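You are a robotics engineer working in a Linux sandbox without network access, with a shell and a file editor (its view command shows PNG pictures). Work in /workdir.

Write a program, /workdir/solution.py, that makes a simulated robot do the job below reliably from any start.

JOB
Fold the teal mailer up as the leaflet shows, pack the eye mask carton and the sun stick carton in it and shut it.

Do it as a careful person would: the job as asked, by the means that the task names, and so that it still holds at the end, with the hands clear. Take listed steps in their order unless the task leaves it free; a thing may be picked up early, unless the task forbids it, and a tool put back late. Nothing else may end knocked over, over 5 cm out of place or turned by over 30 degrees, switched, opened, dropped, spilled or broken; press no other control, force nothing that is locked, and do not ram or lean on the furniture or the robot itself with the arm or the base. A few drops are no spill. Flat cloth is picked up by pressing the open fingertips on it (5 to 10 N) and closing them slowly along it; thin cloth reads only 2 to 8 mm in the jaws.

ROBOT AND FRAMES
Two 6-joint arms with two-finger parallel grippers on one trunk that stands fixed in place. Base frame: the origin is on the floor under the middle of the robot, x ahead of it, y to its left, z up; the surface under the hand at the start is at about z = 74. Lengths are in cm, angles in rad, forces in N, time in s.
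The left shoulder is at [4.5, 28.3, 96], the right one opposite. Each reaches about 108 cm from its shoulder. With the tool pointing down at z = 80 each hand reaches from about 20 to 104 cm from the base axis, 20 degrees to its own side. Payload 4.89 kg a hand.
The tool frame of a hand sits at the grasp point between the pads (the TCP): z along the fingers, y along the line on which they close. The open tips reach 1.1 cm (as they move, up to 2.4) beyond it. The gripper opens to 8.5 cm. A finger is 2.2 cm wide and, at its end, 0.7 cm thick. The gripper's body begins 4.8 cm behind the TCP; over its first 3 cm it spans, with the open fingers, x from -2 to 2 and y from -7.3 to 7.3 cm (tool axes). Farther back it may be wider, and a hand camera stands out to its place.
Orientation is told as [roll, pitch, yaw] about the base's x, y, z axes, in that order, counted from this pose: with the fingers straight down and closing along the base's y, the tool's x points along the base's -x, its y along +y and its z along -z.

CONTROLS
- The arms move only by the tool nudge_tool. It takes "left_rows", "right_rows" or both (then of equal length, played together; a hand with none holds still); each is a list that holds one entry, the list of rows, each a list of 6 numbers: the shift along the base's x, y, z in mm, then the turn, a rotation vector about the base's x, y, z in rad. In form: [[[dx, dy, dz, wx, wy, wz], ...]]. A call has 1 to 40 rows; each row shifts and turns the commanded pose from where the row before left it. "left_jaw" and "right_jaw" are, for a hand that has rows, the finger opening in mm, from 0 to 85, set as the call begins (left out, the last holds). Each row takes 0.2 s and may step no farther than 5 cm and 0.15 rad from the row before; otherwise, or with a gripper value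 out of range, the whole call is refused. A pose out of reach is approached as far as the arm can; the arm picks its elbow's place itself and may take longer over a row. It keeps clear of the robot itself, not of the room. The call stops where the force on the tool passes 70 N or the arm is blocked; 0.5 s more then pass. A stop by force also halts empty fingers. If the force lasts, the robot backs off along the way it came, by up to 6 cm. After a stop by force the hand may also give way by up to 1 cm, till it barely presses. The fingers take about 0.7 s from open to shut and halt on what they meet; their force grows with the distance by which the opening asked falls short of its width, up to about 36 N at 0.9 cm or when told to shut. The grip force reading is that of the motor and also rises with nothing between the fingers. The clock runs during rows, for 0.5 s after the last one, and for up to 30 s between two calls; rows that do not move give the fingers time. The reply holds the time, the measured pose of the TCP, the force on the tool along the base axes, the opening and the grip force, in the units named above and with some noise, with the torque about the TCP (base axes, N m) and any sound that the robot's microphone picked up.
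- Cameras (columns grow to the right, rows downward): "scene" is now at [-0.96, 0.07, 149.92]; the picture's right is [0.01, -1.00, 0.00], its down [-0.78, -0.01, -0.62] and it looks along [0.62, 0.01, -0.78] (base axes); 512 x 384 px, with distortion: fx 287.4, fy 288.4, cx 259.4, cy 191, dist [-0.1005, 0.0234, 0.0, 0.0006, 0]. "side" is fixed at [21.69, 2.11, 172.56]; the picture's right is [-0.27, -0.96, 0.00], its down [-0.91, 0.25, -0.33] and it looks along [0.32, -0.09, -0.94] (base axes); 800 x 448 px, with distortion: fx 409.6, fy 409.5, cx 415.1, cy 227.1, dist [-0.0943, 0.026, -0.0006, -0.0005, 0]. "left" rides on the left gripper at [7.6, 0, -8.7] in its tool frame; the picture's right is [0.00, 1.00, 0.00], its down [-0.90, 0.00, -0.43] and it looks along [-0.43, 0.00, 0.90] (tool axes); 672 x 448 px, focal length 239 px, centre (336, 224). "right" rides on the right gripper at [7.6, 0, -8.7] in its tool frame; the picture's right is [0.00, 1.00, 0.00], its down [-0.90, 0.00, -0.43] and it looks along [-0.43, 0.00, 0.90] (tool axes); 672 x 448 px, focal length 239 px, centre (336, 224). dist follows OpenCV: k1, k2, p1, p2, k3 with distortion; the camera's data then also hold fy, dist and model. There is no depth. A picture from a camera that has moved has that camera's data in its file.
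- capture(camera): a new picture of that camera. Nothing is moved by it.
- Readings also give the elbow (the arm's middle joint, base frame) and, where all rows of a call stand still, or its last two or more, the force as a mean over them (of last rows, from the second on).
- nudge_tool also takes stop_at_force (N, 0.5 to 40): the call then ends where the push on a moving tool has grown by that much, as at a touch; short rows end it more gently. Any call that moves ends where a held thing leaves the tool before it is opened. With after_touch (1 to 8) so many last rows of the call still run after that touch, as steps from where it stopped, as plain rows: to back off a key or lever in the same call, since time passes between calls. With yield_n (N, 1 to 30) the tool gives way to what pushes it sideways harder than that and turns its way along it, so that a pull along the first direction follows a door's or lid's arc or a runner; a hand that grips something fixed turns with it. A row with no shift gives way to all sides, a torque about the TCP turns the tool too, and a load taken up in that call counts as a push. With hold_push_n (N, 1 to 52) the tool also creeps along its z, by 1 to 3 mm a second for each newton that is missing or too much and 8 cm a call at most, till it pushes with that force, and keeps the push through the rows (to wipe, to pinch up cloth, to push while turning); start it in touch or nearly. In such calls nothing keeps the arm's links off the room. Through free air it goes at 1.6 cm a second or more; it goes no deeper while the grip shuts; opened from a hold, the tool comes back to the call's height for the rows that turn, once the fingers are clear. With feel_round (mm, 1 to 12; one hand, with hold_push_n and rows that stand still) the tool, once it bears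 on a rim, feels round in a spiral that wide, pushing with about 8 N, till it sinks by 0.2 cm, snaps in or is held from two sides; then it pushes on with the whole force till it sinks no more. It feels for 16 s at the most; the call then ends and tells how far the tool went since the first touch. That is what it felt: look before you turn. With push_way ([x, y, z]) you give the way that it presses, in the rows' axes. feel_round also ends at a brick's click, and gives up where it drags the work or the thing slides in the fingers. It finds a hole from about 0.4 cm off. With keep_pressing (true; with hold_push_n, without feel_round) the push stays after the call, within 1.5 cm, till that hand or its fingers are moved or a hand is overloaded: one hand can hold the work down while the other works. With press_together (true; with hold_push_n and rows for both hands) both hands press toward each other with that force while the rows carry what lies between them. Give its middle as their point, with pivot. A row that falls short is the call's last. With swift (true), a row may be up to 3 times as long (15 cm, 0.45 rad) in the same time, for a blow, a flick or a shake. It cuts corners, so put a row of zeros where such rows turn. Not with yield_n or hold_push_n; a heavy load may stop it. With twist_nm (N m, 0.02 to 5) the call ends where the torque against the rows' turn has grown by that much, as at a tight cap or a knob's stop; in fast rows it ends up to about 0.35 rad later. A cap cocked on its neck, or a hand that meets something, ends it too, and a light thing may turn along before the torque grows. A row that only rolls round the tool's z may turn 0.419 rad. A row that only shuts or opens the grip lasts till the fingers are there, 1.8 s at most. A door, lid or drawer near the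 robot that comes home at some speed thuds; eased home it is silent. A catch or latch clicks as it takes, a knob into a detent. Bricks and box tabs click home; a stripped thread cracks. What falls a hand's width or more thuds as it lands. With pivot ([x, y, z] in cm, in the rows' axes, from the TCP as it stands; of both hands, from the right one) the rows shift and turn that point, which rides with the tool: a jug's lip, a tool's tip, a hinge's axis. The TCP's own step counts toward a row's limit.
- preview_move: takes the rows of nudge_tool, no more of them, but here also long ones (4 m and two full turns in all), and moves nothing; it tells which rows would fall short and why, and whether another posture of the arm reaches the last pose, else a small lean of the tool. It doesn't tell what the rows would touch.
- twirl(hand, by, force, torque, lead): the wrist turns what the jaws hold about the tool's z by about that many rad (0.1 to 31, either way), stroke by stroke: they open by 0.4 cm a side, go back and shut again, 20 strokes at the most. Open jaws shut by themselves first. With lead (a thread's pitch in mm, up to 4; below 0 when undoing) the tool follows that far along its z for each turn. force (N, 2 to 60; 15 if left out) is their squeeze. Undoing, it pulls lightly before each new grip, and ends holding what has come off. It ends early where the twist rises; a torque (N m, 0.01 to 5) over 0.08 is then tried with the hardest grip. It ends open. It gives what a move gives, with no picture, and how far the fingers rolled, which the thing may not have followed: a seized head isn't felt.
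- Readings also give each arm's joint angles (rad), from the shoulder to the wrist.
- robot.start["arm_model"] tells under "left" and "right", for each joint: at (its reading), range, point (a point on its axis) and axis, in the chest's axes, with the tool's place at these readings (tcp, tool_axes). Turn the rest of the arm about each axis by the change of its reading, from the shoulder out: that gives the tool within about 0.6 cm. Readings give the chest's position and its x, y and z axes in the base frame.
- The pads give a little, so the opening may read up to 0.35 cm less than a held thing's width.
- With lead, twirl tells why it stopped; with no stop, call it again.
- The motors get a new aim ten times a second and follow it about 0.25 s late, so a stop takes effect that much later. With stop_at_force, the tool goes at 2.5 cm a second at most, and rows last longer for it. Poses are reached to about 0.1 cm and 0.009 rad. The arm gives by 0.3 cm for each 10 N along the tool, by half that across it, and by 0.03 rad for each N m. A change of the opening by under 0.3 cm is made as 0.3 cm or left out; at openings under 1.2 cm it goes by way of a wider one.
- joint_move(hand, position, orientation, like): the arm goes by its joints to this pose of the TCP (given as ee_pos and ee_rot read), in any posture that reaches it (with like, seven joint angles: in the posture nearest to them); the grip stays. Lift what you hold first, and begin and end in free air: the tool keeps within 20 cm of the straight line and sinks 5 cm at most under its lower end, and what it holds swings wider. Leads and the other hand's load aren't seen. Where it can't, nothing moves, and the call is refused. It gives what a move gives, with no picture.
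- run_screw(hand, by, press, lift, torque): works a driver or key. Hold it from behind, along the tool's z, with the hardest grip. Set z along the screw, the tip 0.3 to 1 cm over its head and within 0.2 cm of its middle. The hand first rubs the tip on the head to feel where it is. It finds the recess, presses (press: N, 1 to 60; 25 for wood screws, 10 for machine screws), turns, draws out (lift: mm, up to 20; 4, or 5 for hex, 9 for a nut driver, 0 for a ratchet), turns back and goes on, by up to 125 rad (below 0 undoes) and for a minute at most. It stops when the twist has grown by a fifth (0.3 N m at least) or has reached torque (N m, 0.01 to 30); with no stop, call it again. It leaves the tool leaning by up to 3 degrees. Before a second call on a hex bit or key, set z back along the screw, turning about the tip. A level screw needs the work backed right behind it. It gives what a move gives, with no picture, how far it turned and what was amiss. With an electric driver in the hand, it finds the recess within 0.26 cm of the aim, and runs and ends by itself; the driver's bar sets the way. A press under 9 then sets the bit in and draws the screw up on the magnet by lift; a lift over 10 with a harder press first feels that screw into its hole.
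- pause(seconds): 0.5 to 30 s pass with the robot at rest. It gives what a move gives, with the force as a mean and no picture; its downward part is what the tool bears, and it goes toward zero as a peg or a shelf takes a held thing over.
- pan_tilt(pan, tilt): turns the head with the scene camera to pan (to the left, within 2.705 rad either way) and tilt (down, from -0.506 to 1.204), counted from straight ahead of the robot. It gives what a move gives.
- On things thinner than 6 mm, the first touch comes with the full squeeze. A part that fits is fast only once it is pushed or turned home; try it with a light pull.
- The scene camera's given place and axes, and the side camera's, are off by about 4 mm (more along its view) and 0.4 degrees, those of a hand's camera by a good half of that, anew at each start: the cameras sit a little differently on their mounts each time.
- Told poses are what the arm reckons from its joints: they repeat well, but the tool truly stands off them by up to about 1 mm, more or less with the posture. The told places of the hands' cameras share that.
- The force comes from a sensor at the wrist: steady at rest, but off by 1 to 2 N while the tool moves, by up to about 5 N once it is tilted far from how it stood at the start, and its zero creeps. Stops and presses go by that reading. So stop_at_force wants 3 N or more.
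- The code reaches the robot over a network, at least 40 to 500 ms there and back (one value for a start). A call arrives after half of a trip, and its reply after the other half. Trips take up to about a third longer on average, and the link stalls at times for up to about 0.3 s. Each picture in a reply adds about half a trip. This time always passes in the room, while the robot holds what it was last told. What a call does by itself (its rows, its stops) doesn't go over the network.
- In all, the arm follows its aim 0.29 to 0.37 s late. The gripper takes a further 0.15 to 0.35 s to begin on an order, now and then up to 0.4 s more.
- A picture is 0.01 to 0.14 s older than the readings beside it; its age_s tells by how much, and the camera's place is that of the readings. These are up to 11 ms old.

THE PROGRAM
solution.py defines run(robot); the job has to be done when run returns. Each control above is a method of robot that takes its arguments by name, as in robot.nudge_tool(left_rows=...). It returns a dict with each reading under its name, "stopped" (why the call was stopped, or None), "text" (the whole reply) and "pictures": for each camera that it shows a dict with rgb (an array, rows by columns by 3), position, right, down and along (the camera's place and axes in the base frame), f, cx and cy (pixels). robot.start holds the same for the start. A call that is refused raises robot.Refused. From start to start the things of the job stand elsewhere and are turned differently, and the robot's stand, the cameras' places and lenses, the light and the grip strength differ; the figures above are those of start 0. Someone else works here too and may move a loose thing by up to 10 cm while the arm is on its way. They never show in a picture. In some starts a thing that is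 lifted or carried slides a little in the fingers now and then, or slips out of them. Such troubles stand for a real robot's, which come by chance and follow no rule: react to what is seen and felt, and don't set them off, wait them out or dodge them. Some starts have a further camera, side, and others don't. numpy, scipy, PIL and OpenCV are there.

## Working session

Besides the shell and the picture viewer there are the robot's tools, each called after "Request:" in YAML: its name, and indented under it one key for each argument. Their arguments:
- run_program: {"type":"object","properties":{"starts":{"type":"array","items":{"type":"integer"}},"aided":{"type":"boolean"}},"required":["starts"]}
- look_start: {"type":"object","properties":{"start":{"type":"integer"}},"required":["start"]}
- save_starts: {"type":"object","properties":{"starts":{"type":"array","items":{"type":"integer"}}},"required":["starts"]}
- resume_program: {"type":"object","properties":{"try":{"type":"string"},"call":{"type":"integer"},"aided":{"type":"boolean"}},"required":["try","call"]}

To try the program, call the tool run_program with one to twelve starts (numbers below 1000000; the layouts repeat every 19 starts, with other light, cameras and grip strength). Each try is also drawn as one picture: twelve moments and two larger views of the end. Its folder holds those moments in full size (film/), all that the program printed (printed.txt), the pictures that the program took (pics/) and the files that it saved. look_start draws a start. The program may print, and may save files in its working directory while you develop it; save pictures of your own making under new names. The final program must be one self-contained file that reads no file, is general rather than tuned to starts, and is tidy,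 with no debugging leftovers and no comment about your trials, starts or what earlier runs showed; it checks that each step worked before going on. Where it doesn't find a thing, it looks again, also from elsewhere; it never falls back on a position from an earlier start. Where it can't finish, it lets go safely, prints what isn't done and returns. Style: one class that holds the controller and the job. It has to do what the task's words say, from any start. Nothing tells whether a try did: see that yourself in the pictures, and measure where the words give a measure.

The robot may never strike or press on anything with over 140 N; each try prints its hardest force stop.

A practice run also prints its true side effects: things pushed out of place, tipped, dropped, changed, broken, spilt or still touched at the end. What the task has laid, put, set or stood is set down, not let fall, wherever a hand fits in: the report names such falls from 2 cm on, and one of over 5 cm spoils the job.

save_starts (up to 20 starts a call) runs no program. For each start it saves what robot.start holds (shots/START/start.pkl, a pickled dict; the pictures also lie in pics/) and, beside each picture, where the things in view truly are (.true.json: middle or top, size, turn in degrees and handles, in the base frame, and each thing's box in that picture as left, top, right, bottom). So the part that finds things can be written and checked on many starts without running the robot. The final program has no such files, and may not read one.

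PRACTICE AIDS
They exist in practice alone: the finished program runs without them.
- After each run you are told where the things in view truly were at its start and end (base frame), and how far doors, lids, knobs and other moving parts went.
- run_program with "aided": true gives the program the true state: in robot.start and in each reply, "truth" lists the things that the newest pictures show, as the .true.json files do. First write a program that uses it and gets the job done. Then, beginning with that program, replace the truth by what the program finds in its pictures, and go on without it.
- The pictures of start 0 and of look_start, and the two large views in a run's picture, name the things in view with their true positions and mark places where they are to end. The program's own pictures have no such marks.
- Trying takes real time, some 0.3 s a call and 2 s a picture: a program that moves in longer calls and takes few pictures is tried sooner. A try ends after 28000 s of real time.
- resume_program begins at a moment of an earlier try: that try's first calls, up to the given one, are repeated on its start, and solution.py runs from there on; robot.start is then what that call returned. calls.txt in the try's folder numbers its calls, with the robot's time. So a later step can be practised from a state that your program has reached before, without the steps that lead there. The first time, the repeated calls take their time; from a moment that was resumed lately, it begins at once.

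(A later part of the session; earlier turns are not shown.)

```bash
cd /workdir; cat lsim.py; cat f.sh; for f in t1 t2 t3 t4 t5 t6 e1 solution; do echo "--- $f"; cat $f.py; done; cat kin.py vis.py
```

```text
"""Rough local model of the mailer and two floating grippers, with a mock of the robot's calls."""
import mujoco, pickle, math, time, json, glob
import numpy as np, cv2
from scipy.spatial.transform import Rotation as Rot
from kin import Arm
R0=np.diag([-1.,1,-1])
class Refused(Exception): pass
def f(v): return ' '.join('%.5f'%(x/100) for x in np.ravel(v))
class Sim:
    Refused=Refused
    def __init__(s,start=14,pose=None,mu=.36,creep=1.,cartons=None,wedge=True):
        st=pickle.load(open(f'/workdir/shots/{start}/start.pkl','rb')); T={}
        for fn in glob.glob(f'/workdir/shots/{start}/pics/*.true.json'):
            for t in json.load(open(fn))['things']: T[t['name']]=t
        s.edge={0:38,1:48,2:43,3:38,4:48,5:53,6:48,7:48,8:43,9:58,10:43,11:38,12:53,13:38,14:43,15:53,16:53,17:53,18:48}[start]
        s.ball=np.array(T['pink rugby ball']['centre']) if 'pink rugby ball' in T else np.array([s.edge+34.5,32,79.6])
        pose=pose or (*T['teal mailer']['centre'][:2],T['teal mailer']['yaw'])
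        s.meshes=[]; s.crease={}; s.creep=creep
        CARD=f'priority="2" friction="{mu} .001 .0001" contype="1" conaffinity="7" rgba=".2 .65 .6 1" density="170"'
        def mesh(pts,attr,name=''):
            n='m%d'%len(s.meshes); s.meshes.append(f'<mesh name="{n}" vertex="{f(pts)}"/>')
            return f'<geom type="mesh" mesh="{n}" {attr} '+(f'name="{name}"' if name else '')+'/>'
        def slab(poly,attr=CARD): return mesh([(x,y,z) for x,y in poly for z in (-.15,.15)],attr)
        def rect(x0,x1,y0,y1,attr=CARD): return f'<geom type="box" pos="{f([(x0+x1)/2,(y0+y1)/2,0])}" size="{f([abs(x1-x0)/2,abs(y1-y0)/2,.15])}" {attr}/>'
        def panel(name,piv,ax,w,geo,kids=''):
            s.crease[name]=w
            return f'<body name="{name}"><joint name="{name}" pos="{f([*piv,0])}" axis="{ax[0]} {ax[1]} 0" range="-100 {139 if name in ("F","B") else 175}" armature="2e-5" damping="{w*2e-4}" frictionloss="{w*7e-4}" solreflimit=".004 1" solimplimit=".95 .99 .001" solimpfriction=".999 .999 .001" solreffriction=".004 1"/>{geo}{kids}</body>'
        def ear(n,sx,sy): return panel(n,(8.98*sx,0),(0,-sx),5.3,slab([(x*sx,y*sy) for x,y in [(9,5.3),(13.2,5.3),(13.5,5.6),(13.5,9),(11,10.55),(9,10.65)]]))
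        def wing(n,sx): return panel(n,(8.2*sx,0),(0,-sx),8.5,slab([(x*sx,y) for x,y in [(8.22,11.15),(10,11.65),(12,13.5),(13.2,15.2),(13.2,17.5),(11.5,18.8),(8.22,19.7)]]))
        def side(n,sx):
            inner=panel(n+'i',(15.9*sx,0),(0,-sx),9.3,slab([(15.9*sx,4.6),(15.9*sx,-4.6),(21.62*sx,4.35),(21.62*sx,-4.35)])+rect(21.6*sx,21.87*sx,-.8,.8,CARD.replace('.2 .65 .6','1 1 1')))
            return panel(n+'o',(9.32*sx,0),(0,-sx),10,rect(9.32*sx,15.23*sx,-5.05,5.05),panel(n+'t',(15.23*sx,0),(0,-sx),9.3,rect(15.23*sx,15.9*sx,-4.65,4.65),inner))
        base=rect(-8.42,8.42,-4.9,4.9)+''.join(rect(8.42*k,9.3*k,1.1*j,4.9*j) for k in(1,-1) for j in(1,-1))+''.join(rect(8.95*k,9.3*k,-1.1,1.1) for k in (1,-1))
        front=panel('F',(0,-4.9),(-1,0),18,rect(-9,-1.1,-4.9,-10.82)+rect(1.1,9,-4.9,-10.82)+rect(-1.1,1.1,-4.9,-9.8),ear('RFe',1,-1)+ear('LFe',-1,-1))
        tuck=panel('tuck',(0,20.27),(1,0),15.6,slab([(x*k,y) for k in(1,-1) for x,y in [(7.8,20.27),(7.8,23.5),(7.2,24.9),(5.8,25.52)]]))
        lid=panel('lid',(0,10.82),(1,0),16.4,rect(-8.2,8.2,10.82,20.27),tuck+wing('Rw',1)+wing('Lw',-1))
        back=panel('B',(0,4.9),(1,0),18,rect(-9,9,4.9,10.82),lid+ear('RBe',1,1)+ear('LBe',-1,1))
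        box=f'<body name="base" pos="{f([pose[0],pose[1],74.15])}" euler="0 0 {pose[2]}"><freejoint/>{base}{front}{back}{side("R",1)}{side("L",-1)}</body>'
        hands=''; eq=''; act=''
        for h,ct,ca in (('left',2,5),('right',4,3)):
            G=f'friction=".9 .005 .0001" contype="{ct}" conaffinity="{ca}" rgba=".3 .3 .33 1" density="300"'
            def bx(c,sz,n,e='0 0 0'): return f'<geom name="{h}_{n}" type="box" pos="{f(c)}" size="{f(sz)}" euler="{e}" {G}/>'
            g=bx((0,0,-6.5),(2,2.2,1.7),'palm')+mesh([(x*i,y*j,z) for x,y,z in[(2,3,-6),(2,4.2,-8.4),(3.7,2,-8.6),(2,3.7,-11),(3.7,2,-11)] for i in(1,-1) for j in(1,-1)],G,h+'_body')
            g+=f'<geom name="{h}_neck" type="cylinder" pos="{f([0,0,-15])}" size=".039 .05" {G}/>'+bx((8.1,0,-9.7),(1.4,1.6,1.6),'cam','0 -25.5 0')+bx((5,0,-11.3),(2,1,.4),'arm','0 -25.5 0')+bx((-4.2,0,-9.6),(1.2,1.6,2.1),'box')
            for k,n in ((1,'a'),(-1,'b')):
                def uv(u,v): return (k*(4.25+u-5.02),1.1-v+3.36)
                pts=lambda L,w:[(x,*uv(u,v)) for u,v in L for x in(w,-w)]
                backp=pts([(.65,.5),(1.3,.8),(1.3,3.9),(.65,3.9)],1.0); knuck=pts([(.1,3.9),(1.5,3.9),(3,4.6),(3.1,5.4),(.3,5.1)],1.35)
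                fol=mesh(backp+knuck,G,f'{h}_{n}knuck') if wedge else mesh(backp,G,f'{h}_{n}back')+mesh(knuck,G,f'{h}_{n}knuck')
                y,z=uv(.34,1.875); fol+=bx((0,y,z),(1.1,.34,1.875),n+'pad').replace('.3 .3 .33','.7 .7 .7')
                y,z=uv(2.57,5.1)
                fol+=f'<body pos="{f([0,y,z])}"><joint name="{h}{n}3" axis="{k} 0 0" armature=".001"/>{bx((0,-k*.3,-2.5),(.9,.6,2.9),n+"coupler",f"{-k*7.4} 0 0")}</body>'
                g+=f'<body pos="{f([0,k*1.32,-7.76])}" gravcomp="1"><joint name="{h}{n}1" axis="{k} 0 0" armature=".004" damping=".6"/>{bx((0,k*1.85,2.2),(1.9,.6,2.9),n+"link",f"{-k*40} 0 0")}<body pos="{f([0,k*3.7,4.4])}"><joint name="{h}{n}2" axis="{k} 0 0" armature=".001"/>{fol}</body></body>'
                eq+=f'<joint joint1="{h}{n}2" joint2="{h}{n}1" polycoef="0 -1 0 0 0"/><joint joint1="{h}{n}3" joint2="{h}{n}1" polycoef="0 1.0 0 0 0"/>'
            eq+=f'<joint joint1="{h}b1" joint2="{h}a1"/>'
            act+=f'<position name="{h}" joint="{h}a1" kp="50" forcerange="-3.8 3.8"/>'
            hands+=f'<body name="{h}" gravcomp="1"><freejoint name="{h}"/><inertial pos="0 0 0" mass="3" diaginertia=".03 .03 .03"/><body gravcomp="1">{g}</body></body>'
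        cs=''
        for i,(n,sz,col) in enumerate((('eye mask carton',(5.75,2.6,.9),'.6 .9 .6'),('sun stick carton',(4.75,1.5,.9),'1 .6 .2'))):
            p=cartons[i] if cartons else (*T[n]['centre'][:2],T[n]['yaw'])
            cs+=f'<body name="{n}" pos="{f([p[0],p[1],74.9])}" euler="0 0 {p[2]}"><freejoint/><geom type="box" size="{f(sz)}" mass=".04" priority="1" friction=".6" condim="4" contype="1" conaffinity="7" rgba="{col} 1"/></body>'
        xml=f'''<mujoco><option timestep=".001" integrator="implicitfast" cone="elliptic" impratio="10"/>
<default><geom solref=".004 1" solimp=".98 .998 .0005"/><equality solref=".003 1" solimp=".99 .999 .001"/></default><asset>{"".join(s.meshes)}</asset><worldbody>
<geom name="table" type="box" pos="{f([s.edge+35,0,73])}" size=".35 .65 .01" conaffinity="7" rgba=".75 .6 .45 1"/>
<geom name="ball" type="ellipsoid" pos="{f(s.ball)}" size=".052 .088 .052" conaffinity="7" rgba=".9 .1 .4 1"/>
<geom name="stand" type="box" pos="{f([s.ball[0],s.ball[1],74.4])}" size=".08 .115 .005" conaffinity="7" rgba=".1 .1 .4 1"/>
<geom name="leaflet" type="box" pos="{f([s.edge+55,0,87.3])}" euler="0 30 0" size=".003 .22 .155" conaffinity="7" rgba="1 1 1 1"/>
{box}{hands}{cs}</worldbody><equality>{eq}</equality><actuator>{act}</actuator></mujoco>'''
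        s.m=m=mujoco.MjModel.from_xml_string(xml); s.d=d=mujoco.MjData(m)
        s.names=list(s.crease); s.jid=np.array([m.joint(n).id for n in s.names]); s.qa=m.jnt_qposadr[s.jid]; s.w=np.array([s.crease[n] for n in s.names])
        s.rest=np.zeros(len(s.w)); s.peak=np.zeros(len(s.w))
        s.arm={h:Arm(st['arm_model'][h]) for h in('left','right')}; s.q={h:s.arm[h].q0.copy() for h in s.arm}
        s.cmd={}; s.jaw={}; s.force={}; s.aim={}
        for h in s.arm:
            s.cmd[h]=(np.array(st[h+'_ee_pos']),R0.copy()); s.jaw[h]=85; s.aim[h]=0.; a=m.joint(h).qposadr[0]
            d.qpos[a:a+3]=s.cmd[h][0]/100; d.qpos[a+3:a+7]=(0,0,1,0); s.force[h]=np.zeros(3); k=m.joint(h).dofadr[0]
            m.dof_damping[k:k+3]=120; m.dof_damping[k+3:k+6]=2.5
        s.latched={}; s.heard=''; s.st=st; s.touch={}; s.warn={}; s.film=[]; mujoco.mj_forward(m,d); s.start=s.reply(); s.start['arm_model']=st['arm_model']; s.start['pictures']={}
    def state(s): return pickle.dumps((s.d.qpos.copy(),s.d.qvel.copy(),s.d.time,s.rest,s.peak,s.q,s.cmd,s.jaw,s.aim,s.latched))
    def load(s,b):
        qp,qv,s.d.time,s.rest,s.peak,s.q,s.cmd,s.jaw,s.aim,*L=pickle.loads(b); s.latched=L[0] if L else {}; s.d.qpos[:]=qp; s.d.qvel[:]=qv; mujoco.mj_forward(s.m,s.d); s.tick(); s.start=s.reply(); s.start['arm_model']=s.st['arm_model']; s.start['pictures']={}
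    def pose(s,h): b=s.d.body(h); return b.xpos*100,b.xmat.reshape(3,3).copy()
    def tick(s):
        m,d=s.m,s.d; th=np.degrees(d.qpos[s.qa]); s.peak=np.maximum(s.peak,abs(th))
        el=np.maximum(13,s.peak-.52*(s.peak-9)-np.clip(s.peak-100,0,40)*.08)
        s.rest=np.clip(s.rest,th-el,th+el)
        s.rest+=np.sign(th)*np.maximum(0,.60*abs(th)-np.sign(th)*s.rest)*(abs(th)>25)*.01/4*s.creep
        Mx=s.w*np.interp(s.peak,[0,13,90,140],[.011,.011,.008,.008])
        m.jnt_stiffness[s.jid]=Mx/np.radians(el); m.qpos_spring[s.qa]=np.radians(s.rest)
        for h in s.arm:
            t=math.atan2(3.7,4.4)-math.asin((s.jaw[h]/20-.55-(.3 if s.jaw[h]==0 else 0))/5.75); s.aim[h]+=np.clip(t-s.aim[h],-.012,.012); d.actuator(h).ctrl=s.aim[h]
        for i in range(5):
            for h in s.arm:
                p,R=s.pose(h); F=(s.cmd[h][0]-p)*np.array([18,18,26]); W=cv2.Rodrigues(s.cmd[h][1]@R.T)[0][:,0]*33
                d.body(h).xfrc_applied=np.r_[F,W]; s.force[h]=-F
            mujoco.mj_step(m,d,2)
        for side in 'RL':
            A=[th[s.names.index(side+c)] for c in 'oti']
            if not s.latched.get(side) and abs(A[0]-90)<4 and abs(A[1]-90)<9 and abs(A[1]+A[2]-180)<2:
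                s.latched[side]=A; s.heard='heard: click'
        for side,A in s.latched.items():
            for c,a in zip('oti',A): m.jnt_range[m.joint(side+c).id]=np.radians([a-.3,a+.3])
        if round(d.time*100)%5==0:
            F=np.zeros(6)
            for i in range(d.ncon):
                c=d.contact[i]; n=[m.geom(g).name or m.body(m.geom_bodyid[g]).name for g in (c.geom1,c.geom2)]
                if any(k.startswith(('left_','right_')) for k in n) or 'stand' in n or 'leaflet' in n:
                    mujoco.mj_contactForce(m,d,i,F); k='~'.join(sorted(n))
                    if F[0]>.02: s.touch[k]=max(s.touch.get(k,0),F[0])
    def links(s,h):
        p,R,P,A=s.arm[h].fk(s.q[h]); z=R[:,2]; a=A[1]*np.sign(A[1]@(P[1]-P[0]))
        el=P[2]+a*((P[1]-P[2])@a)
        return [(P[1],el,6),(el,P[2],6.3),(P[2],P[3],4.5),(P[3]-a*4,P[4],4.2),(P[4]-(p-z*24.2-P[4])*.5,p-z*24.2,4.2),(p-z*28,p-z*10,4.2)]
    def check(s):
        L={h:s.links(h) for h in s.arm}; t=np.linspace(0,1,9)[:,None]
        S={h:(np.vstack([a+(b-a)*t for a,b,r in L[h]]),np.repeat([r for a,b,r in L[h]],9)) for h in L}
        def put(k,v,lim):
            if v<lim: s.warn[k]=min(s.warn.get(k,99),v)
        put('arms',(np.linalg.norm(S['left'][0][:,None]-S['right'][0],axis=2)-S['left'][1][:,None]-S['right'][1]).min(),3)
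        for h,(P,r) in S.items():
            q=P-s.ball; q[:,1]=np.maximum(0,abs(q[:,1])-3.6); put(h+' ball',(np.linalg.norm(q,axis=1)-r-5.2).min(),3)
            put(h+' table',(P[:,2]-74-r).min(),1.5)
            put(h+' bar',(np.hypot(np.maximum(0,P[18:,0]-18),np.maximum(0,P[18:,2]-81))-r[18:]).min(),3)
            put(h+' leaflet',((s.edge+47+(np.minimum(P[:,2],101)-74)*.58-P[:,0])*.87+np.maximum(0,P[:,2]-101)-r).min(),3)
            a=s.arm[h]; put(h+' joint%d'%np.argmin(np.minimum(s.q[h]-a.rng[:,0],a.rng[:,1]-s.q[h])),np.minimum(s.q[h]-a.rng[:,0],a.rng[:,1]-s.q[h]).min(),.12)
            put(h+' wrist',abs(math.sin(s.q[h][4])),.25)
    def nudge_tool(s,left_rows=None,right_rows=None,left_jaw=None,right_jaw=None,stop_at_force=None,**kw):
        rows={h:np.array(r[0],float) for h,r in(('left',left_rows),('right',right_rows)) if r}
        for h,j in(('left',left_jaw),('right',right_jaw)):
            if j is not None:
                if h not in rows or not 0<=j<=85: raise Refused('jaw')
                s.jaw[h]=j
        n={len(r) for r in rows.values()}; assert len(n)==1 and max(n)<=40
        for r in rows.values(): assert np.linalg.norm(r[:,:3],axis=1).max()<=50.01 and np.linalg.norm(r[:,3:],axis=1).max()<=.1501
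        stop=None; f0=dict(s.force)
        for i in range(n.pop()):
            k=20 if not stop_at_force else max(20,int(max(np.linalg.norm(r[i,:3]) for r in rows.values())*4))
            for j in range(k):
                for h,r in rows.items(): s.cmd[h]=(s.cmd[h][0]+r[i,:3]/10/k,cv2.Rodrigues(r[i,3:]/k)[0]@s.cmd[h][1])
                s.tick()
                for h,r in rows.items():
                    F=s.force[h]+r[i,:3]/10/k*120
                    if np.linalg.norm(F)>70 or stop_at_force and np.linalg.norm(F-f0[h])>stop_at_force: stop='force'
                if stop: break
            for h in rows:
                s.q[h],ok=s.arm[h].ik(*s.cmd[h],s.q[h])
                if not ok: s.warn[h+' reach']=0
            s.check()
            if stop:
                for h in s.arm: s.cmd[h]=s.pose(h)
                break
        for j in range(50): s.tick()
        return s.reply(stop)
    def pause(s,seconds):
        for j in range(int(seconds*100)): s.tick()
        return s.reply()
    def pan_tilt(s,**k): return s.reply()
    def capture(s,camera): return dict(truth=s.truth(),pictures={},text='',stopped=None)
    def angles(s): return dict(zip(s.names,np.degrees(s.d.qpos[s.qa])))
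    def truth(s):
        from lib1 import SHORT
        out=[]; A=s.angles()
        for n,b in(('teal mailer','base'),('eye mask carton',)*2,('sun stick carton',)*2):
            R=s.d.body(b).xmat.reshape(3,3); out.append(dict(name=n,centre=list((s.d.body(b).xpos*100).round(2)),yaw=round(math.degrees(math.atan2(R[1,0],R[0,0])),1),tilt=round(math.degrees(math.acos(min(1,R[2,2]))))))
        return out+[dict(name=k,now=A[v]) for k,v in SHORT.items()]
    def reply(s,stop=None):
        r=dict(clock=s.d.time,stopped=stop,text=s.heard,truth=s.truth(),pictures={}); s.heard=''
        for h in s.arm:
            p,R=s.pose(h); r[h+'_ee_pos']=list(p); r[h+'_ee_rot']=list(Rot.from_matrix(R@R0.T).as_euler('xyz')); r[h+'_force']=list(s.force[h])
            r[h+'_width']=round(max(0,2*(5.75*math.sin(math.atan2(3.7,4.4)-s.d.joint(h+'a1').qpos[0])+.55)),2); r[h+'_grip_force']=abs(s.d.actuator(h).force[0])*9.5
            q=s.q[h]; r[h+'_joint angles']=[q[0],q[1],0,*q[2:]]
        return r
    def report(s,tag=''):
        b=s.truth()[0]
        print('##',tag,'t%.0f'%s.d.time,'(%.1f %.1f %.1f) %.1f/%d'%(*b['centre'],b['yaw'],b['tilt']),' '.join('%s=%.0f'%kv for kv in s.angles().items() if abs(kv[1])>1.5),'|',' '.join('%s:%.1f'%(k.replace('left_','l.').replace('right_','r.'),v) for k,v in s.touch.items()),'|',' '.join('!%s %.2f'%kv for kv in s.warn.items()))
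        s.touch={}; s.warn={}
    def render(s,az=-120,el=25,at=(0,0,6),span=34,W=400,H=300,tag=''):
        b=s.d.body('base'); yaw=math.atan2(b.xmat[3],b.xmat[0]); A=Rot.from_euler('z',yaw).as_matrix()
        c=np.array([b.xpos[0],b.xpos[1],.74])+A@np.array(at)/100; a,e=math.radians(az),math.radians(el)
        v=A@np.array([math.cos(a)*math.cos(e),math.sin(a)*math.cos(e),math.sin(e)]); rt=np.cross([0,0,1],v); rt/=np.linalg.norm(rt); up=np.cross(v,rt)
        xs=(np.arange(W)-W/2)*span/100/W; ys=(H/2-np.arange(H))*span/100/W
        D=(xs[None,:,None]*rt+ys[:,None,None]*up-v*.42).reshape(-1,3); D/=np.linalg.norm(D,axis=1)[:,None]
        gid=np.zeros(W*H,np.int32); dist=np.zeros(W*H); N=np.zeros(W*H*3)
        mujoco.mj_multiRay(s.m,s.d,c+v*.42,D.ravel(),None,1,-1,gid,dist,N,W*H,3.)
        N=N.reshape(-1,3); L=v*.6+np.array([0,0,.6])+rt*.4; sh=.45+.55*np.abs(N@L)/np.linalg.norm(L)
        im=np.where(gid[:,None]>=0,s.m.geom_rgba[gid,:3]*sh[:,None],.85).reshape(H,W,3); g=np.where(gid>=0,s.m.geom_bodyid[gid],-1).reshape(H,W)
        im[1:][g[1:]!=g[:-1]]*=.45; im[:,1:][g[:,1:]!=g[:,:-1]]*=.45
        im=(im*255).astype(np.uint8)[:,:,::-1].copy(); cv2.putText(im,str(tag),(4,14),0,.45,(0,0,200),1); s.film.append(im); return im
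    def save(s,fn='/workdir/v/l.png',cols=4):
        F=s.film+[np.zeros_like(s.film[0])]*(-len(s.film)%cols); cv2.imwrite(fn,np.vstack([np.hstack(F[i:i+cols]) for i in range(0,len(F),cols)])); s.film=[]
sed -E 's/ (RFe|LFe|RBe|LBe|Ri|Rt|Ro|Li|Lt|Lo)=[0-9-]+//g' | cut -c1-260
--- t1
from lsim import *; from lib1 import *
r=Sim(14); b=M(r); b.frame(); t=time.time()
RL=tool([.6,0,-1],-Y)
b.go('left',b.P([3,0,2],RL),b.P([3,0,.8],RL),b.P([3,0,-.6],RL),jaw=0); b.rep('left','held')
RR=tool(-Z,X); u=X; L=12.4; p=np.array([22.5,2.5,.05])
b.go('right',b.P([23.3,2.5,8],RR),b.P([23.3,2.5,.05],RR),jaw=0); b.go('right',b.P(p,RR)); b.rep('right')
for a in (1,2,4,7,10,15,20):
    b.go('right',b.P(p+u*L*(math.cos(math.radians(a))-1)+Z*L*math.sin(math.radians(a)),RR)); b.rep('right',a); r.report()
    if a==7: r.render(-90,10,at=(12,0,8),span=40);r.render(-30,20,at=(12,0,8),span=40)
b.go('right',b.P([23,0,10],RR),jaw=85); r.render(0,5,at=(23,0,15),span=30); print(b.last['right_width'])
print(r.d.time,time.time()-t); r.save(cols=3)
--- t2
from lsim import *; from steps import *
r=Sim(0,pose=(38+1.5,-2,-90),cartons=[(55,42,0),(55,-45,0)]); b=Steps(r); b.frame()
b.back_wall(); b.front_wall(); b.frame(); b.back_over(); b.frame()
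open('v/s_walls.pkl','wb').write(r.state())
b.hold(1); b.ears(-1); b.unhold(1); b.frame(); b.hold(-1); b.ears(1); r.save()
open('v/s_ears.pkl','wb').write(r.state())
--- t3
from lsim import *; from steps import *
r=Sim(0,pose=(38+1.5,-2,-90),cartons=[(55,42,0),(55,-45,0)]); r.load(open('v/s_ears.pkl','rb').read()); b=Steps(r); b.aim=dict(zip((-1,1),(r.cmd['left'],r.cmd['right']))); b.frame()
b.shift(1,[8,0,6]); b.shift(-1,[-3,-1,10]); b.clamp(-1); b.roll(1); r.film=[]; b.let_go(-1); b.roll(-1); b.slide(6); b.show('slid')
open('v/s_box.pkl','wb').write(r.state())
b.let_go(-1); b.lid_back(-1,(-15,-30,-50,-70,-90))
r.save(cols=4)
--- t4
from lsim import *; from steps import *
def load(fn):
    r=Sim(0,pose=(38+1.5,-2,-90),cartons=[(55,42,0),(55,-45,0)]); r.load(open(fn,'rb').read()); b=Steps(r); b.aim=dict(zip((-1,1),(r.cmd['left'],r.cmd['right']))); b.frame(); return r,b
if __name__=='__main__':
    r,b=load('v/s_ears.pkl')
    b.shift(1,[8,0,6]); b.shift(-1,2*Z); b.shift(-1,[-3,-1,9]); b.sides(); b.creases(); b.frame()
    b.pack(-1,'eye mask carton',5.2,-.4,2.5); b.frame(); b.pack(1,'sun stick carton',3,-.3,2.7); b.frame()
    open('v/s_packed.pkl','wb').write(r.state()); r.save(cols=4)
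--- t5
from t4 import *
r,b=load('v/s_packed.pkl')
b.bear(-1); b.shut(1); r.save(cols=4)
--- t6
from t4 import *
r,b=load('v/s_ears.pkl')
b.shift(1,[8,0,6]); b.shift(-1,2*Z); b.shift(-1,[-3,-1,9]); b.sides(); open('v/s_box.pkl','wb').write(r.state()); r.film=[]; print(b.origin,b.cur(-1)[0],b.cur(1)[0]); b.wing(-1); r.save()
--- e1
from steps import *
def exp(b):
    b.let_go(1); b.wait(.5); b.sync(); b.show('free',views=()); b.top(-1); b.shift(-1,[-8,-2,6]); b.show('up',views=()); b.top(1); b.shift(1,2*Z); b.show('up',views=())
    b.top(1,-3,15,.8)
    b.lid_back(-1,(-25,-40,-60,-80))
    b.shift(1,[10,-3,8]); b.frame()
    for w in (5.2,3):
        V=lean(0,0,180)
        b.go(-1,b.opened((0,0,13),V,w),b.opened((0,0,5),V,w),jaw=w)
        b.go(-1,b.opened((0,0,.4),V,w),step=.3,stop_at_force=7); print(w,b.tip(-1,reach_at(w))); b.show('probe',views=((180,10),)); b.shift(-1,8*Z)
--- solution
import sys; sys.path.insert(0,'/workdir')
from e1 import *
def run(robot):
  try:
    b=Steps(robot); b.frame(); exp(b)
  except SystemExit: b.show('abort')
from lib1 import *
import pickle
class Arm:
    def __init__(s,m,chest=(0,0,96.)):
        k=[0,1,3,4,5,6]
        s.q0=np.array(m['at'])[k]; s.rng=np.array(m['range'])[k]; s.pt=np.array(m['point'])[k]+chest; s.ax=np.array([unit(a) for a in np.array(m['axis'])[k]])
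        s.p0=np.array(m['tcp'])+chest; s.R0=np.array(m['tool_axes']).T
    def fk(s,q,full=False):
        R=np.eye(3); t=np.zeros(3); pts=[]; axs=[]
        for i in range(6):
            pts.append(R@s.pt[i]+t); axs.append(R@s.ax[i])
            Ri=cv2.Rodrigues(s.ax[i]*(q[i]-s.q0[i]))[0]
            t=t+R@(s.pt[i]-Ri@s.pt[i]); R=R@Ri
        return (R@s.p0+t,R@s.R0,np.array(pts),np.array(axs))
    def ik(s,p,R,q):
        q=np.array(q,float)
        for it in range(200):
            a,A,pts,axs=s.fk(q)
            e=np.r_[(p-a)/30,cv2.Rodrigues(R@A.T)[0][:,0]]
            if np.abs(e).max()<1e-4: return q,True
            J=np.vstack([np.cross(axs,a-pts).T/30,axs.T])
            d=J.T@np.linalg.solve(J@J.T+1e-4*np.eye(6),e); q=q+d*min(1,.2/np.abs(d).max())
        return q,False
if __name__=='__main__':
    st=pickle.load(open('shots/4/start.pkl','rb'))
    a=Arm(st['arm_model']['right'])
    print(st['arm_model']['right']['axis'])
    for name,R in [('R0',R0),('p45 camup',tool([1,0,-1],Z)),('p35 camup',tool([.7,0,-1],Z)),('diag',tool([.6,.5,-1],Z)),('side',tool([0,1,-1],Z)),('side2',tool([0,1,-1],-X)),('back',tool([-1,0,-1],Z))]:
        q,ok=a.ik(np.array([44,4,76.]),R,a.q0); print(name,ok,q,'\n',a.fk(q)[2][2:].round(0).tolist())
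import json,numpy as np,cv2
def load(p):
    c=json.load(open(p+'.json')); c['rgb']=cv2.imread(p+'.png')[:,:,::-1].copy(); return c
def proj(c,P):
    d=np.asarray(P,float)-np.array(c['position'])
    z=d@np.array(c['along']); x=d@np.array(c['right'])/z; y=d@np.array(c['down'])/z
    if 'dist' in c:
        k1,k2,p1,p2,k3=c['dist']; r=x*x+y*y; g=1+k1*r+k2*r*r+k3*r**3
        x,y=x*g+2*p1*x*y+p2*(r+2*x*x), y*g+p1*(r+2*y*y)+2*p2*x*y
    return np.stack([c['cx']+c['f']*x,c['cy']+c.get('fy',c['f'])*y],-1)
def ortho(c,o,yaw,xr,yr,s,z):
    a=np.radians(yaw); ex=np.array([np.cos(a),np.sin(a),0]); ey=np.array([-np.sin(a),np.cos(a),0])
    xs=np.arange(xr[0],xr[1],1/s); ys=np.arange(yr[1],yr[0],-1/s)
    P=np.array([o[0],o[1],z])+xs[None,:,None]*ex+ys[:,None,None]*ey
    uv=proj(c,P).astype(np.float32)
    return cv2.remap(c['rgb'],uv[...,0],uv[...,1],cv2.INTER_CUBIC)
def back(c,uv,z):
    uv=np.atleast_2d(np.array(uv,float))
    if 'dist' in c:
        K=np.array([[c['f'],0,c['cx']],[0,c['fy'],c['cy']],[0,0,1]]); xy=cv2.undistortPoints(uv[:,None],K,np.array(c['dist']))[:,0]
    else: xy=(uv-[c['cx'],c['cy']])/c['f']
    d=np.array(c['along'])+xy[:,:1]*np.array(c['right'])+xy[:,1:]*np.array(c['down'])
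    p=np.array(c['position']); return p+d*((z-p[2])/d[:,2:])
```

```bash
cd /workdir; time python t4.py 2>&1 | sh f.sh; cp v/l.png v/l4.png; time python t5.py 2>&1 | sh f.sh
```

```text
w 0.28
## clamped t123 (39.2 -2.0 74.2) -90.7/0 F=75 B=73 | base~l.apad:17.3 base~l.bpad:15.0 LFe~l.apad:7.3 LFe~l.bpad:8.7 LBe~l.apad:9.0 LBe~l.bpad:9.3 | 
## upright t124 (39.2 -2.0 74.2) -90.7/0 F=85 B=86 | LFe~l.apad:8.2 LFe~l.bpad:8.1 LBe~l.apad:9.4 LBe~l.bpad:13.2 | 
## 60 t131 (39.3 -1.9 74.2) -90.8/0 F=87 B=88 | LFe~l.apad:6.9 LFe~l.bpad:8.5 LBe~l.apad:10.1 LBe~l.bpad:11.0 Ri~r.apad:1.1 Ri~r.bpad:0.6 Ri~r.aknuck:1.8 Ri~r.bknuck:0.7 | !right joint2 0.12
## 88 t136 (39.3 -1.9 74.2) -90.7/0 F=87 B=88 | LFe~l.apad:8.2 LFe~l.bpad:8.1 LBe~l.apad:13.5 LBe~l.bpad:10.0 Ri~r.apad:1.4 Ri~r.bpad:0.4 Ri~r.aknuck:1.1 | 
## over t138 (39.3 -1.9 74.2) -90.8/0 F=88 B=89 | LFe~l.apad:5.7 LFe~l.bpad:6.4 LBe~l.apad:6.8 LBe~l.bpad:6.7 Ri~r.aknuck:1.2 Ri~r.apad:3.6 | 
## down t140 (39.3 -2.0 74.2) -90.7/0 F=88 B=89 | LFe~l.apad:5.7 LFe~l.bpad:5.7 LBe~l.apad:6.3 LBe~l.bpad:6.3 Ri~r.apad:4.4 | 
2.6 2.65
## shut2.6 t142 (39.3 -2.0 74.2) -90.7/0 F=88 B=89 | LFe~l.apad:7.7 LFe~l.bpad:6.4 LBe~l.apad:10.0 LBe~l.bpad:9.3 Ri~r.apad:1.9 Ro~r.bpad:1.5 | 
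1.6 1.71
## shut1.6 t143 (39.3 -2.0 74.2) -90.7/0 F=88 B=89 | LFe~l.apad:8.0 LFe~l.bpad:6.2 LBe~l.apad:8.5 LBe~l.bpad:9.8 Ro~r.bpad:6.0 Ri~r.apad:10.8 | 
0.7 0.94
## shut0.7 t145 (39.3 -2.0 74.2) -90.7/0 F=88 B=89 | LFe~l.apad:5.7 LFe~l.bpad:6.0 LBe~l.apad:9.0 LBe~l.bpad:7.5 Ro~r.bpad:5.8 Ri~r.apad:10.6 | 
SOUND ['heard: click']
## pulled t146 (39.3 -2.0 74.2) -90.7/0 F=88 B=89 | LFe~l.apad:4.8 LFe~l.bpad:4.9 LBe~l.apad:6.4 LBe~l.bpad:6.9 Ro~r.bpad:5.1 Ri~r.apad:4.4 | 
## top t150 (39.3 -2.0 74.2) -90.7/0 F=88 B=89 | LFe~l.apad:4.7 LFe~l.bpad:4.8 LBe~l.apad:6.1 LBe~l.bpad:6.6 Rt~r.apad:8.1 Rt~r.bpad:8.1 | 
## pinch t155 (39.3 -1.9 74.2) -90.7/0 F=88 B=89 | LFe~l.apad:5.8 LFe~l.bpad:6.1 LBe~l.apad:9.3 LBe~l.bpad:6.9 Rt~r.apad:2.8 Rt~r.bpad:2.8 Ro~r.bpad:15.8 Ri~r.apad:24.1 | 
## 60 t165 (39.1 -2.0 74.3) -90.8/1 F=86 B=86 | LFe~l.apad:1.5 LFe~l.bpad:1.6 LBe~l.apad:1.8 LBe~l.bpad:1.8 Ro~r.bpad:19.6 Ri~r.apad:26.1 l.bknuck~table:14.2 Li~l.apad:0.6 Li~l.bpad:1.0 Li~l.bknuck:2.3 | 
## 88 t170 (39.1 -2.0 74.3) -90.7/2 F=85 B=85 | Ro~r.bpad:13.4 Ri~r.apad:25.4 Li~l.apad:0.3 Li~l.bpad:1.3 Li~l.bknuck:1.2 | 
## over t172 (39.3 -2.0 74.2) -90.8/0 F=86 B=86 | Ro~r.bpad:12.8 Ri~r.apad:26.8 Li~l.bknuck:0.9 Li~l.bpad:3.6 | 
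## down t174 (39.2 -1.9 74.2) -90.8/1 F=86 B=86 | Ro~r.bpad:12.0 Ri~r.apad:26.2 Li~l.bpad:4.7 | 
2.6 2.65
## shut2.6 t175 (39.1 -2.0 74.2) -90.8/1 F=86 B=86 | Ro~r.bpad:12.7 Ri~r.apad:25.3 Li~l.bpad:2.6 Lo~l.apad:6.0 | 
1.6 1.7
## shut1.6 t177 (39.1 -2.0 74.2) -90.8/1 F=86 B=86 | Ro~r.bpad:13.0 Ri~r.apad:23.0 Lo~l.apad:6.2 Li~l.bpad:9.7 | 
0.7 0.94
## shut0.7 t178 (39.1 -1.9 74.3) -90.8/1 F=86 B=86 | Ro~r.bpad:12.6 Ri~r.apad:25.4 Lo~l.apad:7.4 Li~l.bpad:9.5 | 
SOUND ['heard: click']
## pulled t179 (39.2 -1.9 74.2) -90.7/0 F=86 B=86 | Ro~r.bpad:11.7 Ri~r.apad:26.6 Lo~l.apad:5.3 Li~l.bpad:4.3 | 
## top t183 (39.1 -1.9 74.2) -90.5/0 F=86 B=86 | Ro~r.bpad:13.3 Ri~r.apad:28.6 Lt~l.apad:8.2 Lt~l.bpad:8.2 | 
## slid t187 (44.9 -2.0 74.3) -90.7/2 F=86 B=86 | Ro~r.bpad:13.8 Ri~r.apad:25.6 Lt~l.apad:3.1 Lt~l.bpad:3.1 | 
## w60 t196 (44.5 -2.1 74.4) -90.1/2 F=86 Lw=43 lid=8 B=91 | Ro~r.bpad:19.1 Ri~r.apad:30.8 Lw~l.apad:3.6 | 
## w140 t198 (44.8 -2.0 74.5) -91.2/3 F=86 Lw=114 lid=-5 B=85 | Lw~l.apad:3.4 Ro~r.bpad:14.1 Ri~r.apad:28.6 l.blink~lid:1.4 | 
## w165 t199 (44.7 -2.0 74.4) -90.7/3 F=86 Lw=165 lid=2 B=89 | l.blink~lid:8.0 Lw~l.apad:9.9 Ro~r.bpad:15.0 Ri~r.apad:26.6 l.bpad~lid:3.5 | 
1.34
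## rel t208 (44.5 -2.0 74.5) -90.7/4 F=86 Lw=103 B=85 | l.bpad~lid:2.1 Lw~l.apad:1.9 Ro~r.bpad:13.1 Ri~r.apad:27.9 | 
## pinch t216 (44.5 -2.0 74.4) -90.6/3 F=86 Lw=103 B=86 | Ro~r.bpad:13.3 Ri~r.apad:28.4 Lo~l.apad:13.3 Li~l.bpad:24.8 | 
## w60 t229 (44.1 -2.0 74.4) -91.2/3 F=85 Rw=54 Lw=103 lid=2 B=88 | Ro~r.bpad:10.8 Ri~r.apad:27.3 Lo~l.apad:15.1 Li~l.bpad:30.8 Rw~r.bpad:3.1 Lw~l.box:3.4 | 
## w140 t231 (44.5 -2.0 74.5) -90.2/3 F=86 Rw=120 Lw=103 lid=-5 B=85 | Rw~r.bpad:2.6 Lw~l.box:2.8 Lo~l.apad:13.6 Li~l.bpad:31.4 | 
## w165 t232 (44.4 -2.0 74.4) -90.6/3 F=86 Rw=166 Lw=103 lid=2 B=88 | Rw~r.bpad:3.2 Lo~l.apad:14.9 Li~l.bpad:25.2 lid~r.apad:2.5 | 
1.34
## rel t241 (44.3 -2.1 74.4) -90.7/3 F=85 Rw=104 Lw=103 B=85 | lid~r.apad:1.9 Rw~r.bpad:1.9 Lo~l.apad:14.0 Li~l.bpad:26.1 | 
## tuck t250 (44.2 -2.1 74.5) -90.7/3 F=85 tuck=3 Rw=103 Lw=103 lid=2 B=87 | Lo~l.apad:14.5 Li~l.bpad:26.2 r.bpad~tuck:24.7 r.apad~tuck:10.2 | 
## bent t252 (44.2 -2.1 74.6) -90.5/5 F=85 tuck=106 Rw=103 Lw=103 lid=-58 B=85 | r.apad~tuck:15.4 r.bpad~tuck:31.7 Lo~l.apad:14.2 Li~l.bpad:18.6 | 
## rel t256 (44.1 -2.1 74.5) -90.8/4 F=85 tuck=58 Rw=103 Lw=103 lid=-27 B=85 | r.apad~tuck:15.6 r.bpad~tuck:30.6 Lo~l.apad:13.4 Li~l.bpad:27.3 | 
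## low t274 (43.4 -3.5 74.2) -92.1/0 F=85 tuck=57 Rw=103 Lw=104 lid=-28 B=85 | Lo~l.apad:12.6 Li~l.bpad:27.7 eye mask carton~l.apad:8.6 eye mask carton~l.bpad:8.6 F~l.bknuck:0.7 | 
## packed t277 (43.4 -3.4 74.2) -91.4/0 F=85 tuck=57 Rw=102 Lw=90 lid=-28 B=85 | F~l.bknuck:7.4 eye mask carton~l.apad:1.1 eye mask carton~l.bpad:1.1 l.aknuck~lid:7.2 Lw~l.aknuck:0.5 | 
## low t288 (43.4 -3.3 74.2) -90.9/0 F=85 tuck=56 Rw=104 Lw=90 lid=-28 B=85 | r.apad~sun stick carton:7.7 r.bpad~sun stick carton:7.7 | 
## packed t291 (43.4 -3.3 74.2) -90.9/0 F=85 tuck=56 Rw=104 Lw=90 lid=-28 B=85 | r.apad~sun stick carton:0.5 r.bpad~sun stick carton:0.7 | 
## bear t296 (43.4 -3.3 74.2) -90.9/0 F=85 tuck=56 Rw=104 Lw=90 lid=-28 B=85 | Lt~l.apad:10.0 Lt~l.bpad:7.7 | 
## behind t299 (43.4 -3.3 74.2) -90.9/0 F=86 tuck=56 Rw=104 Lw=90 lid=-28 B=86 | Lt~l.apad:9.3 Lt~l.bpad:7.7 | 
## 50 t301 (43.4 -3.3 74.2) -91.0/0 F=86 tuck=56 Rw=104 Lw=90 lid=48 B=91 | Lt~l.apad:9.3 Lt~l.bpad:7.7 r.aknuck~tuck:0.2 lid~r.aknuck:1.2 lid~r.apad:2.1 | 
## over t304 (43.4 -3.3 74.2) -91.0/0 F=86 tuck=56 Rw=103 Lw=90 lid=20 B=91 | lid~r.apad:1.1 Lt~l.apad:9.2 Lt~l.bpad:7.7 | 
## 33 t306 (43.4 -3.3 74.2) -91.0/0 F=86 tuck=64 Rw=103 Lw=90 lid=35 B=91 | Lt~l.apad:9.2 Lt~l.bpad:7.6 r.apad~tuck:0.7 | 
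## 45 t308 (43.4 -3.4 74.2) -90.9/0 F=86 tuck=100 Rw=103 Lw=90 lid=51 B=87 | r.apad~tuck:2.1 Lt~l.apad:9.2 Lt~l.bpad:7.6 | 
## 54 t309 (43.4 -3.4 74.2) -90.9/0 F=86 tuck=100 Rw=103 Lw=90 lid=61 B=87 | r.apad~tuck:2.1 Lt~l.apad:9.2 Lt~l.bpad:7.7 | 
## 65 t310 (43.4 -3.4 74.2) -90.8/0 F=86 tuck=99 Rw=103 Lw=91 lid=70 B=86 | r.apad~tuck:1.8 Lt~l.apad:9.3 Lt~l.bpad:7.7 lid~r.bpad:0.5 | 
## 78 t312 (43.4 -3.4 74.2) -90.8/0 F=85 tuck=98 Rw=103 Lw=91 lid=77 B=91 | lid~r.bpad:8.3 r.apad~tuck:1.4 Lt~l.apad:9.3 Lt~l.bpad:7.8 | 
## 95 t316 (43.2 -3.4 74.2) -90.7/0 F=85 tuck=87 Rw=103 Lw=91 lid=92 B=91 | lid~r.bpad:8.9 Lt~l.apad:6.7 Lt~l.bpad:5.3 | 
## shut t326 (43.2 -3.4 74.2) -90.7/0 F=85 tuck=87 Rw=103 Lw=91 lid=92 B=91 | lid~r.bpad:8.9 | 
## later t331 (43.2 -3.4 74.2) -90.7/0 F=85 tuck=87 Rw=103 Lw=91 lid=92 B=91 |  | 
real	0m56.656s
user	0m56.694s
sys	0m0.096s

real	0m9.405s
user	0m9.557s
sys	0m0.054s
```

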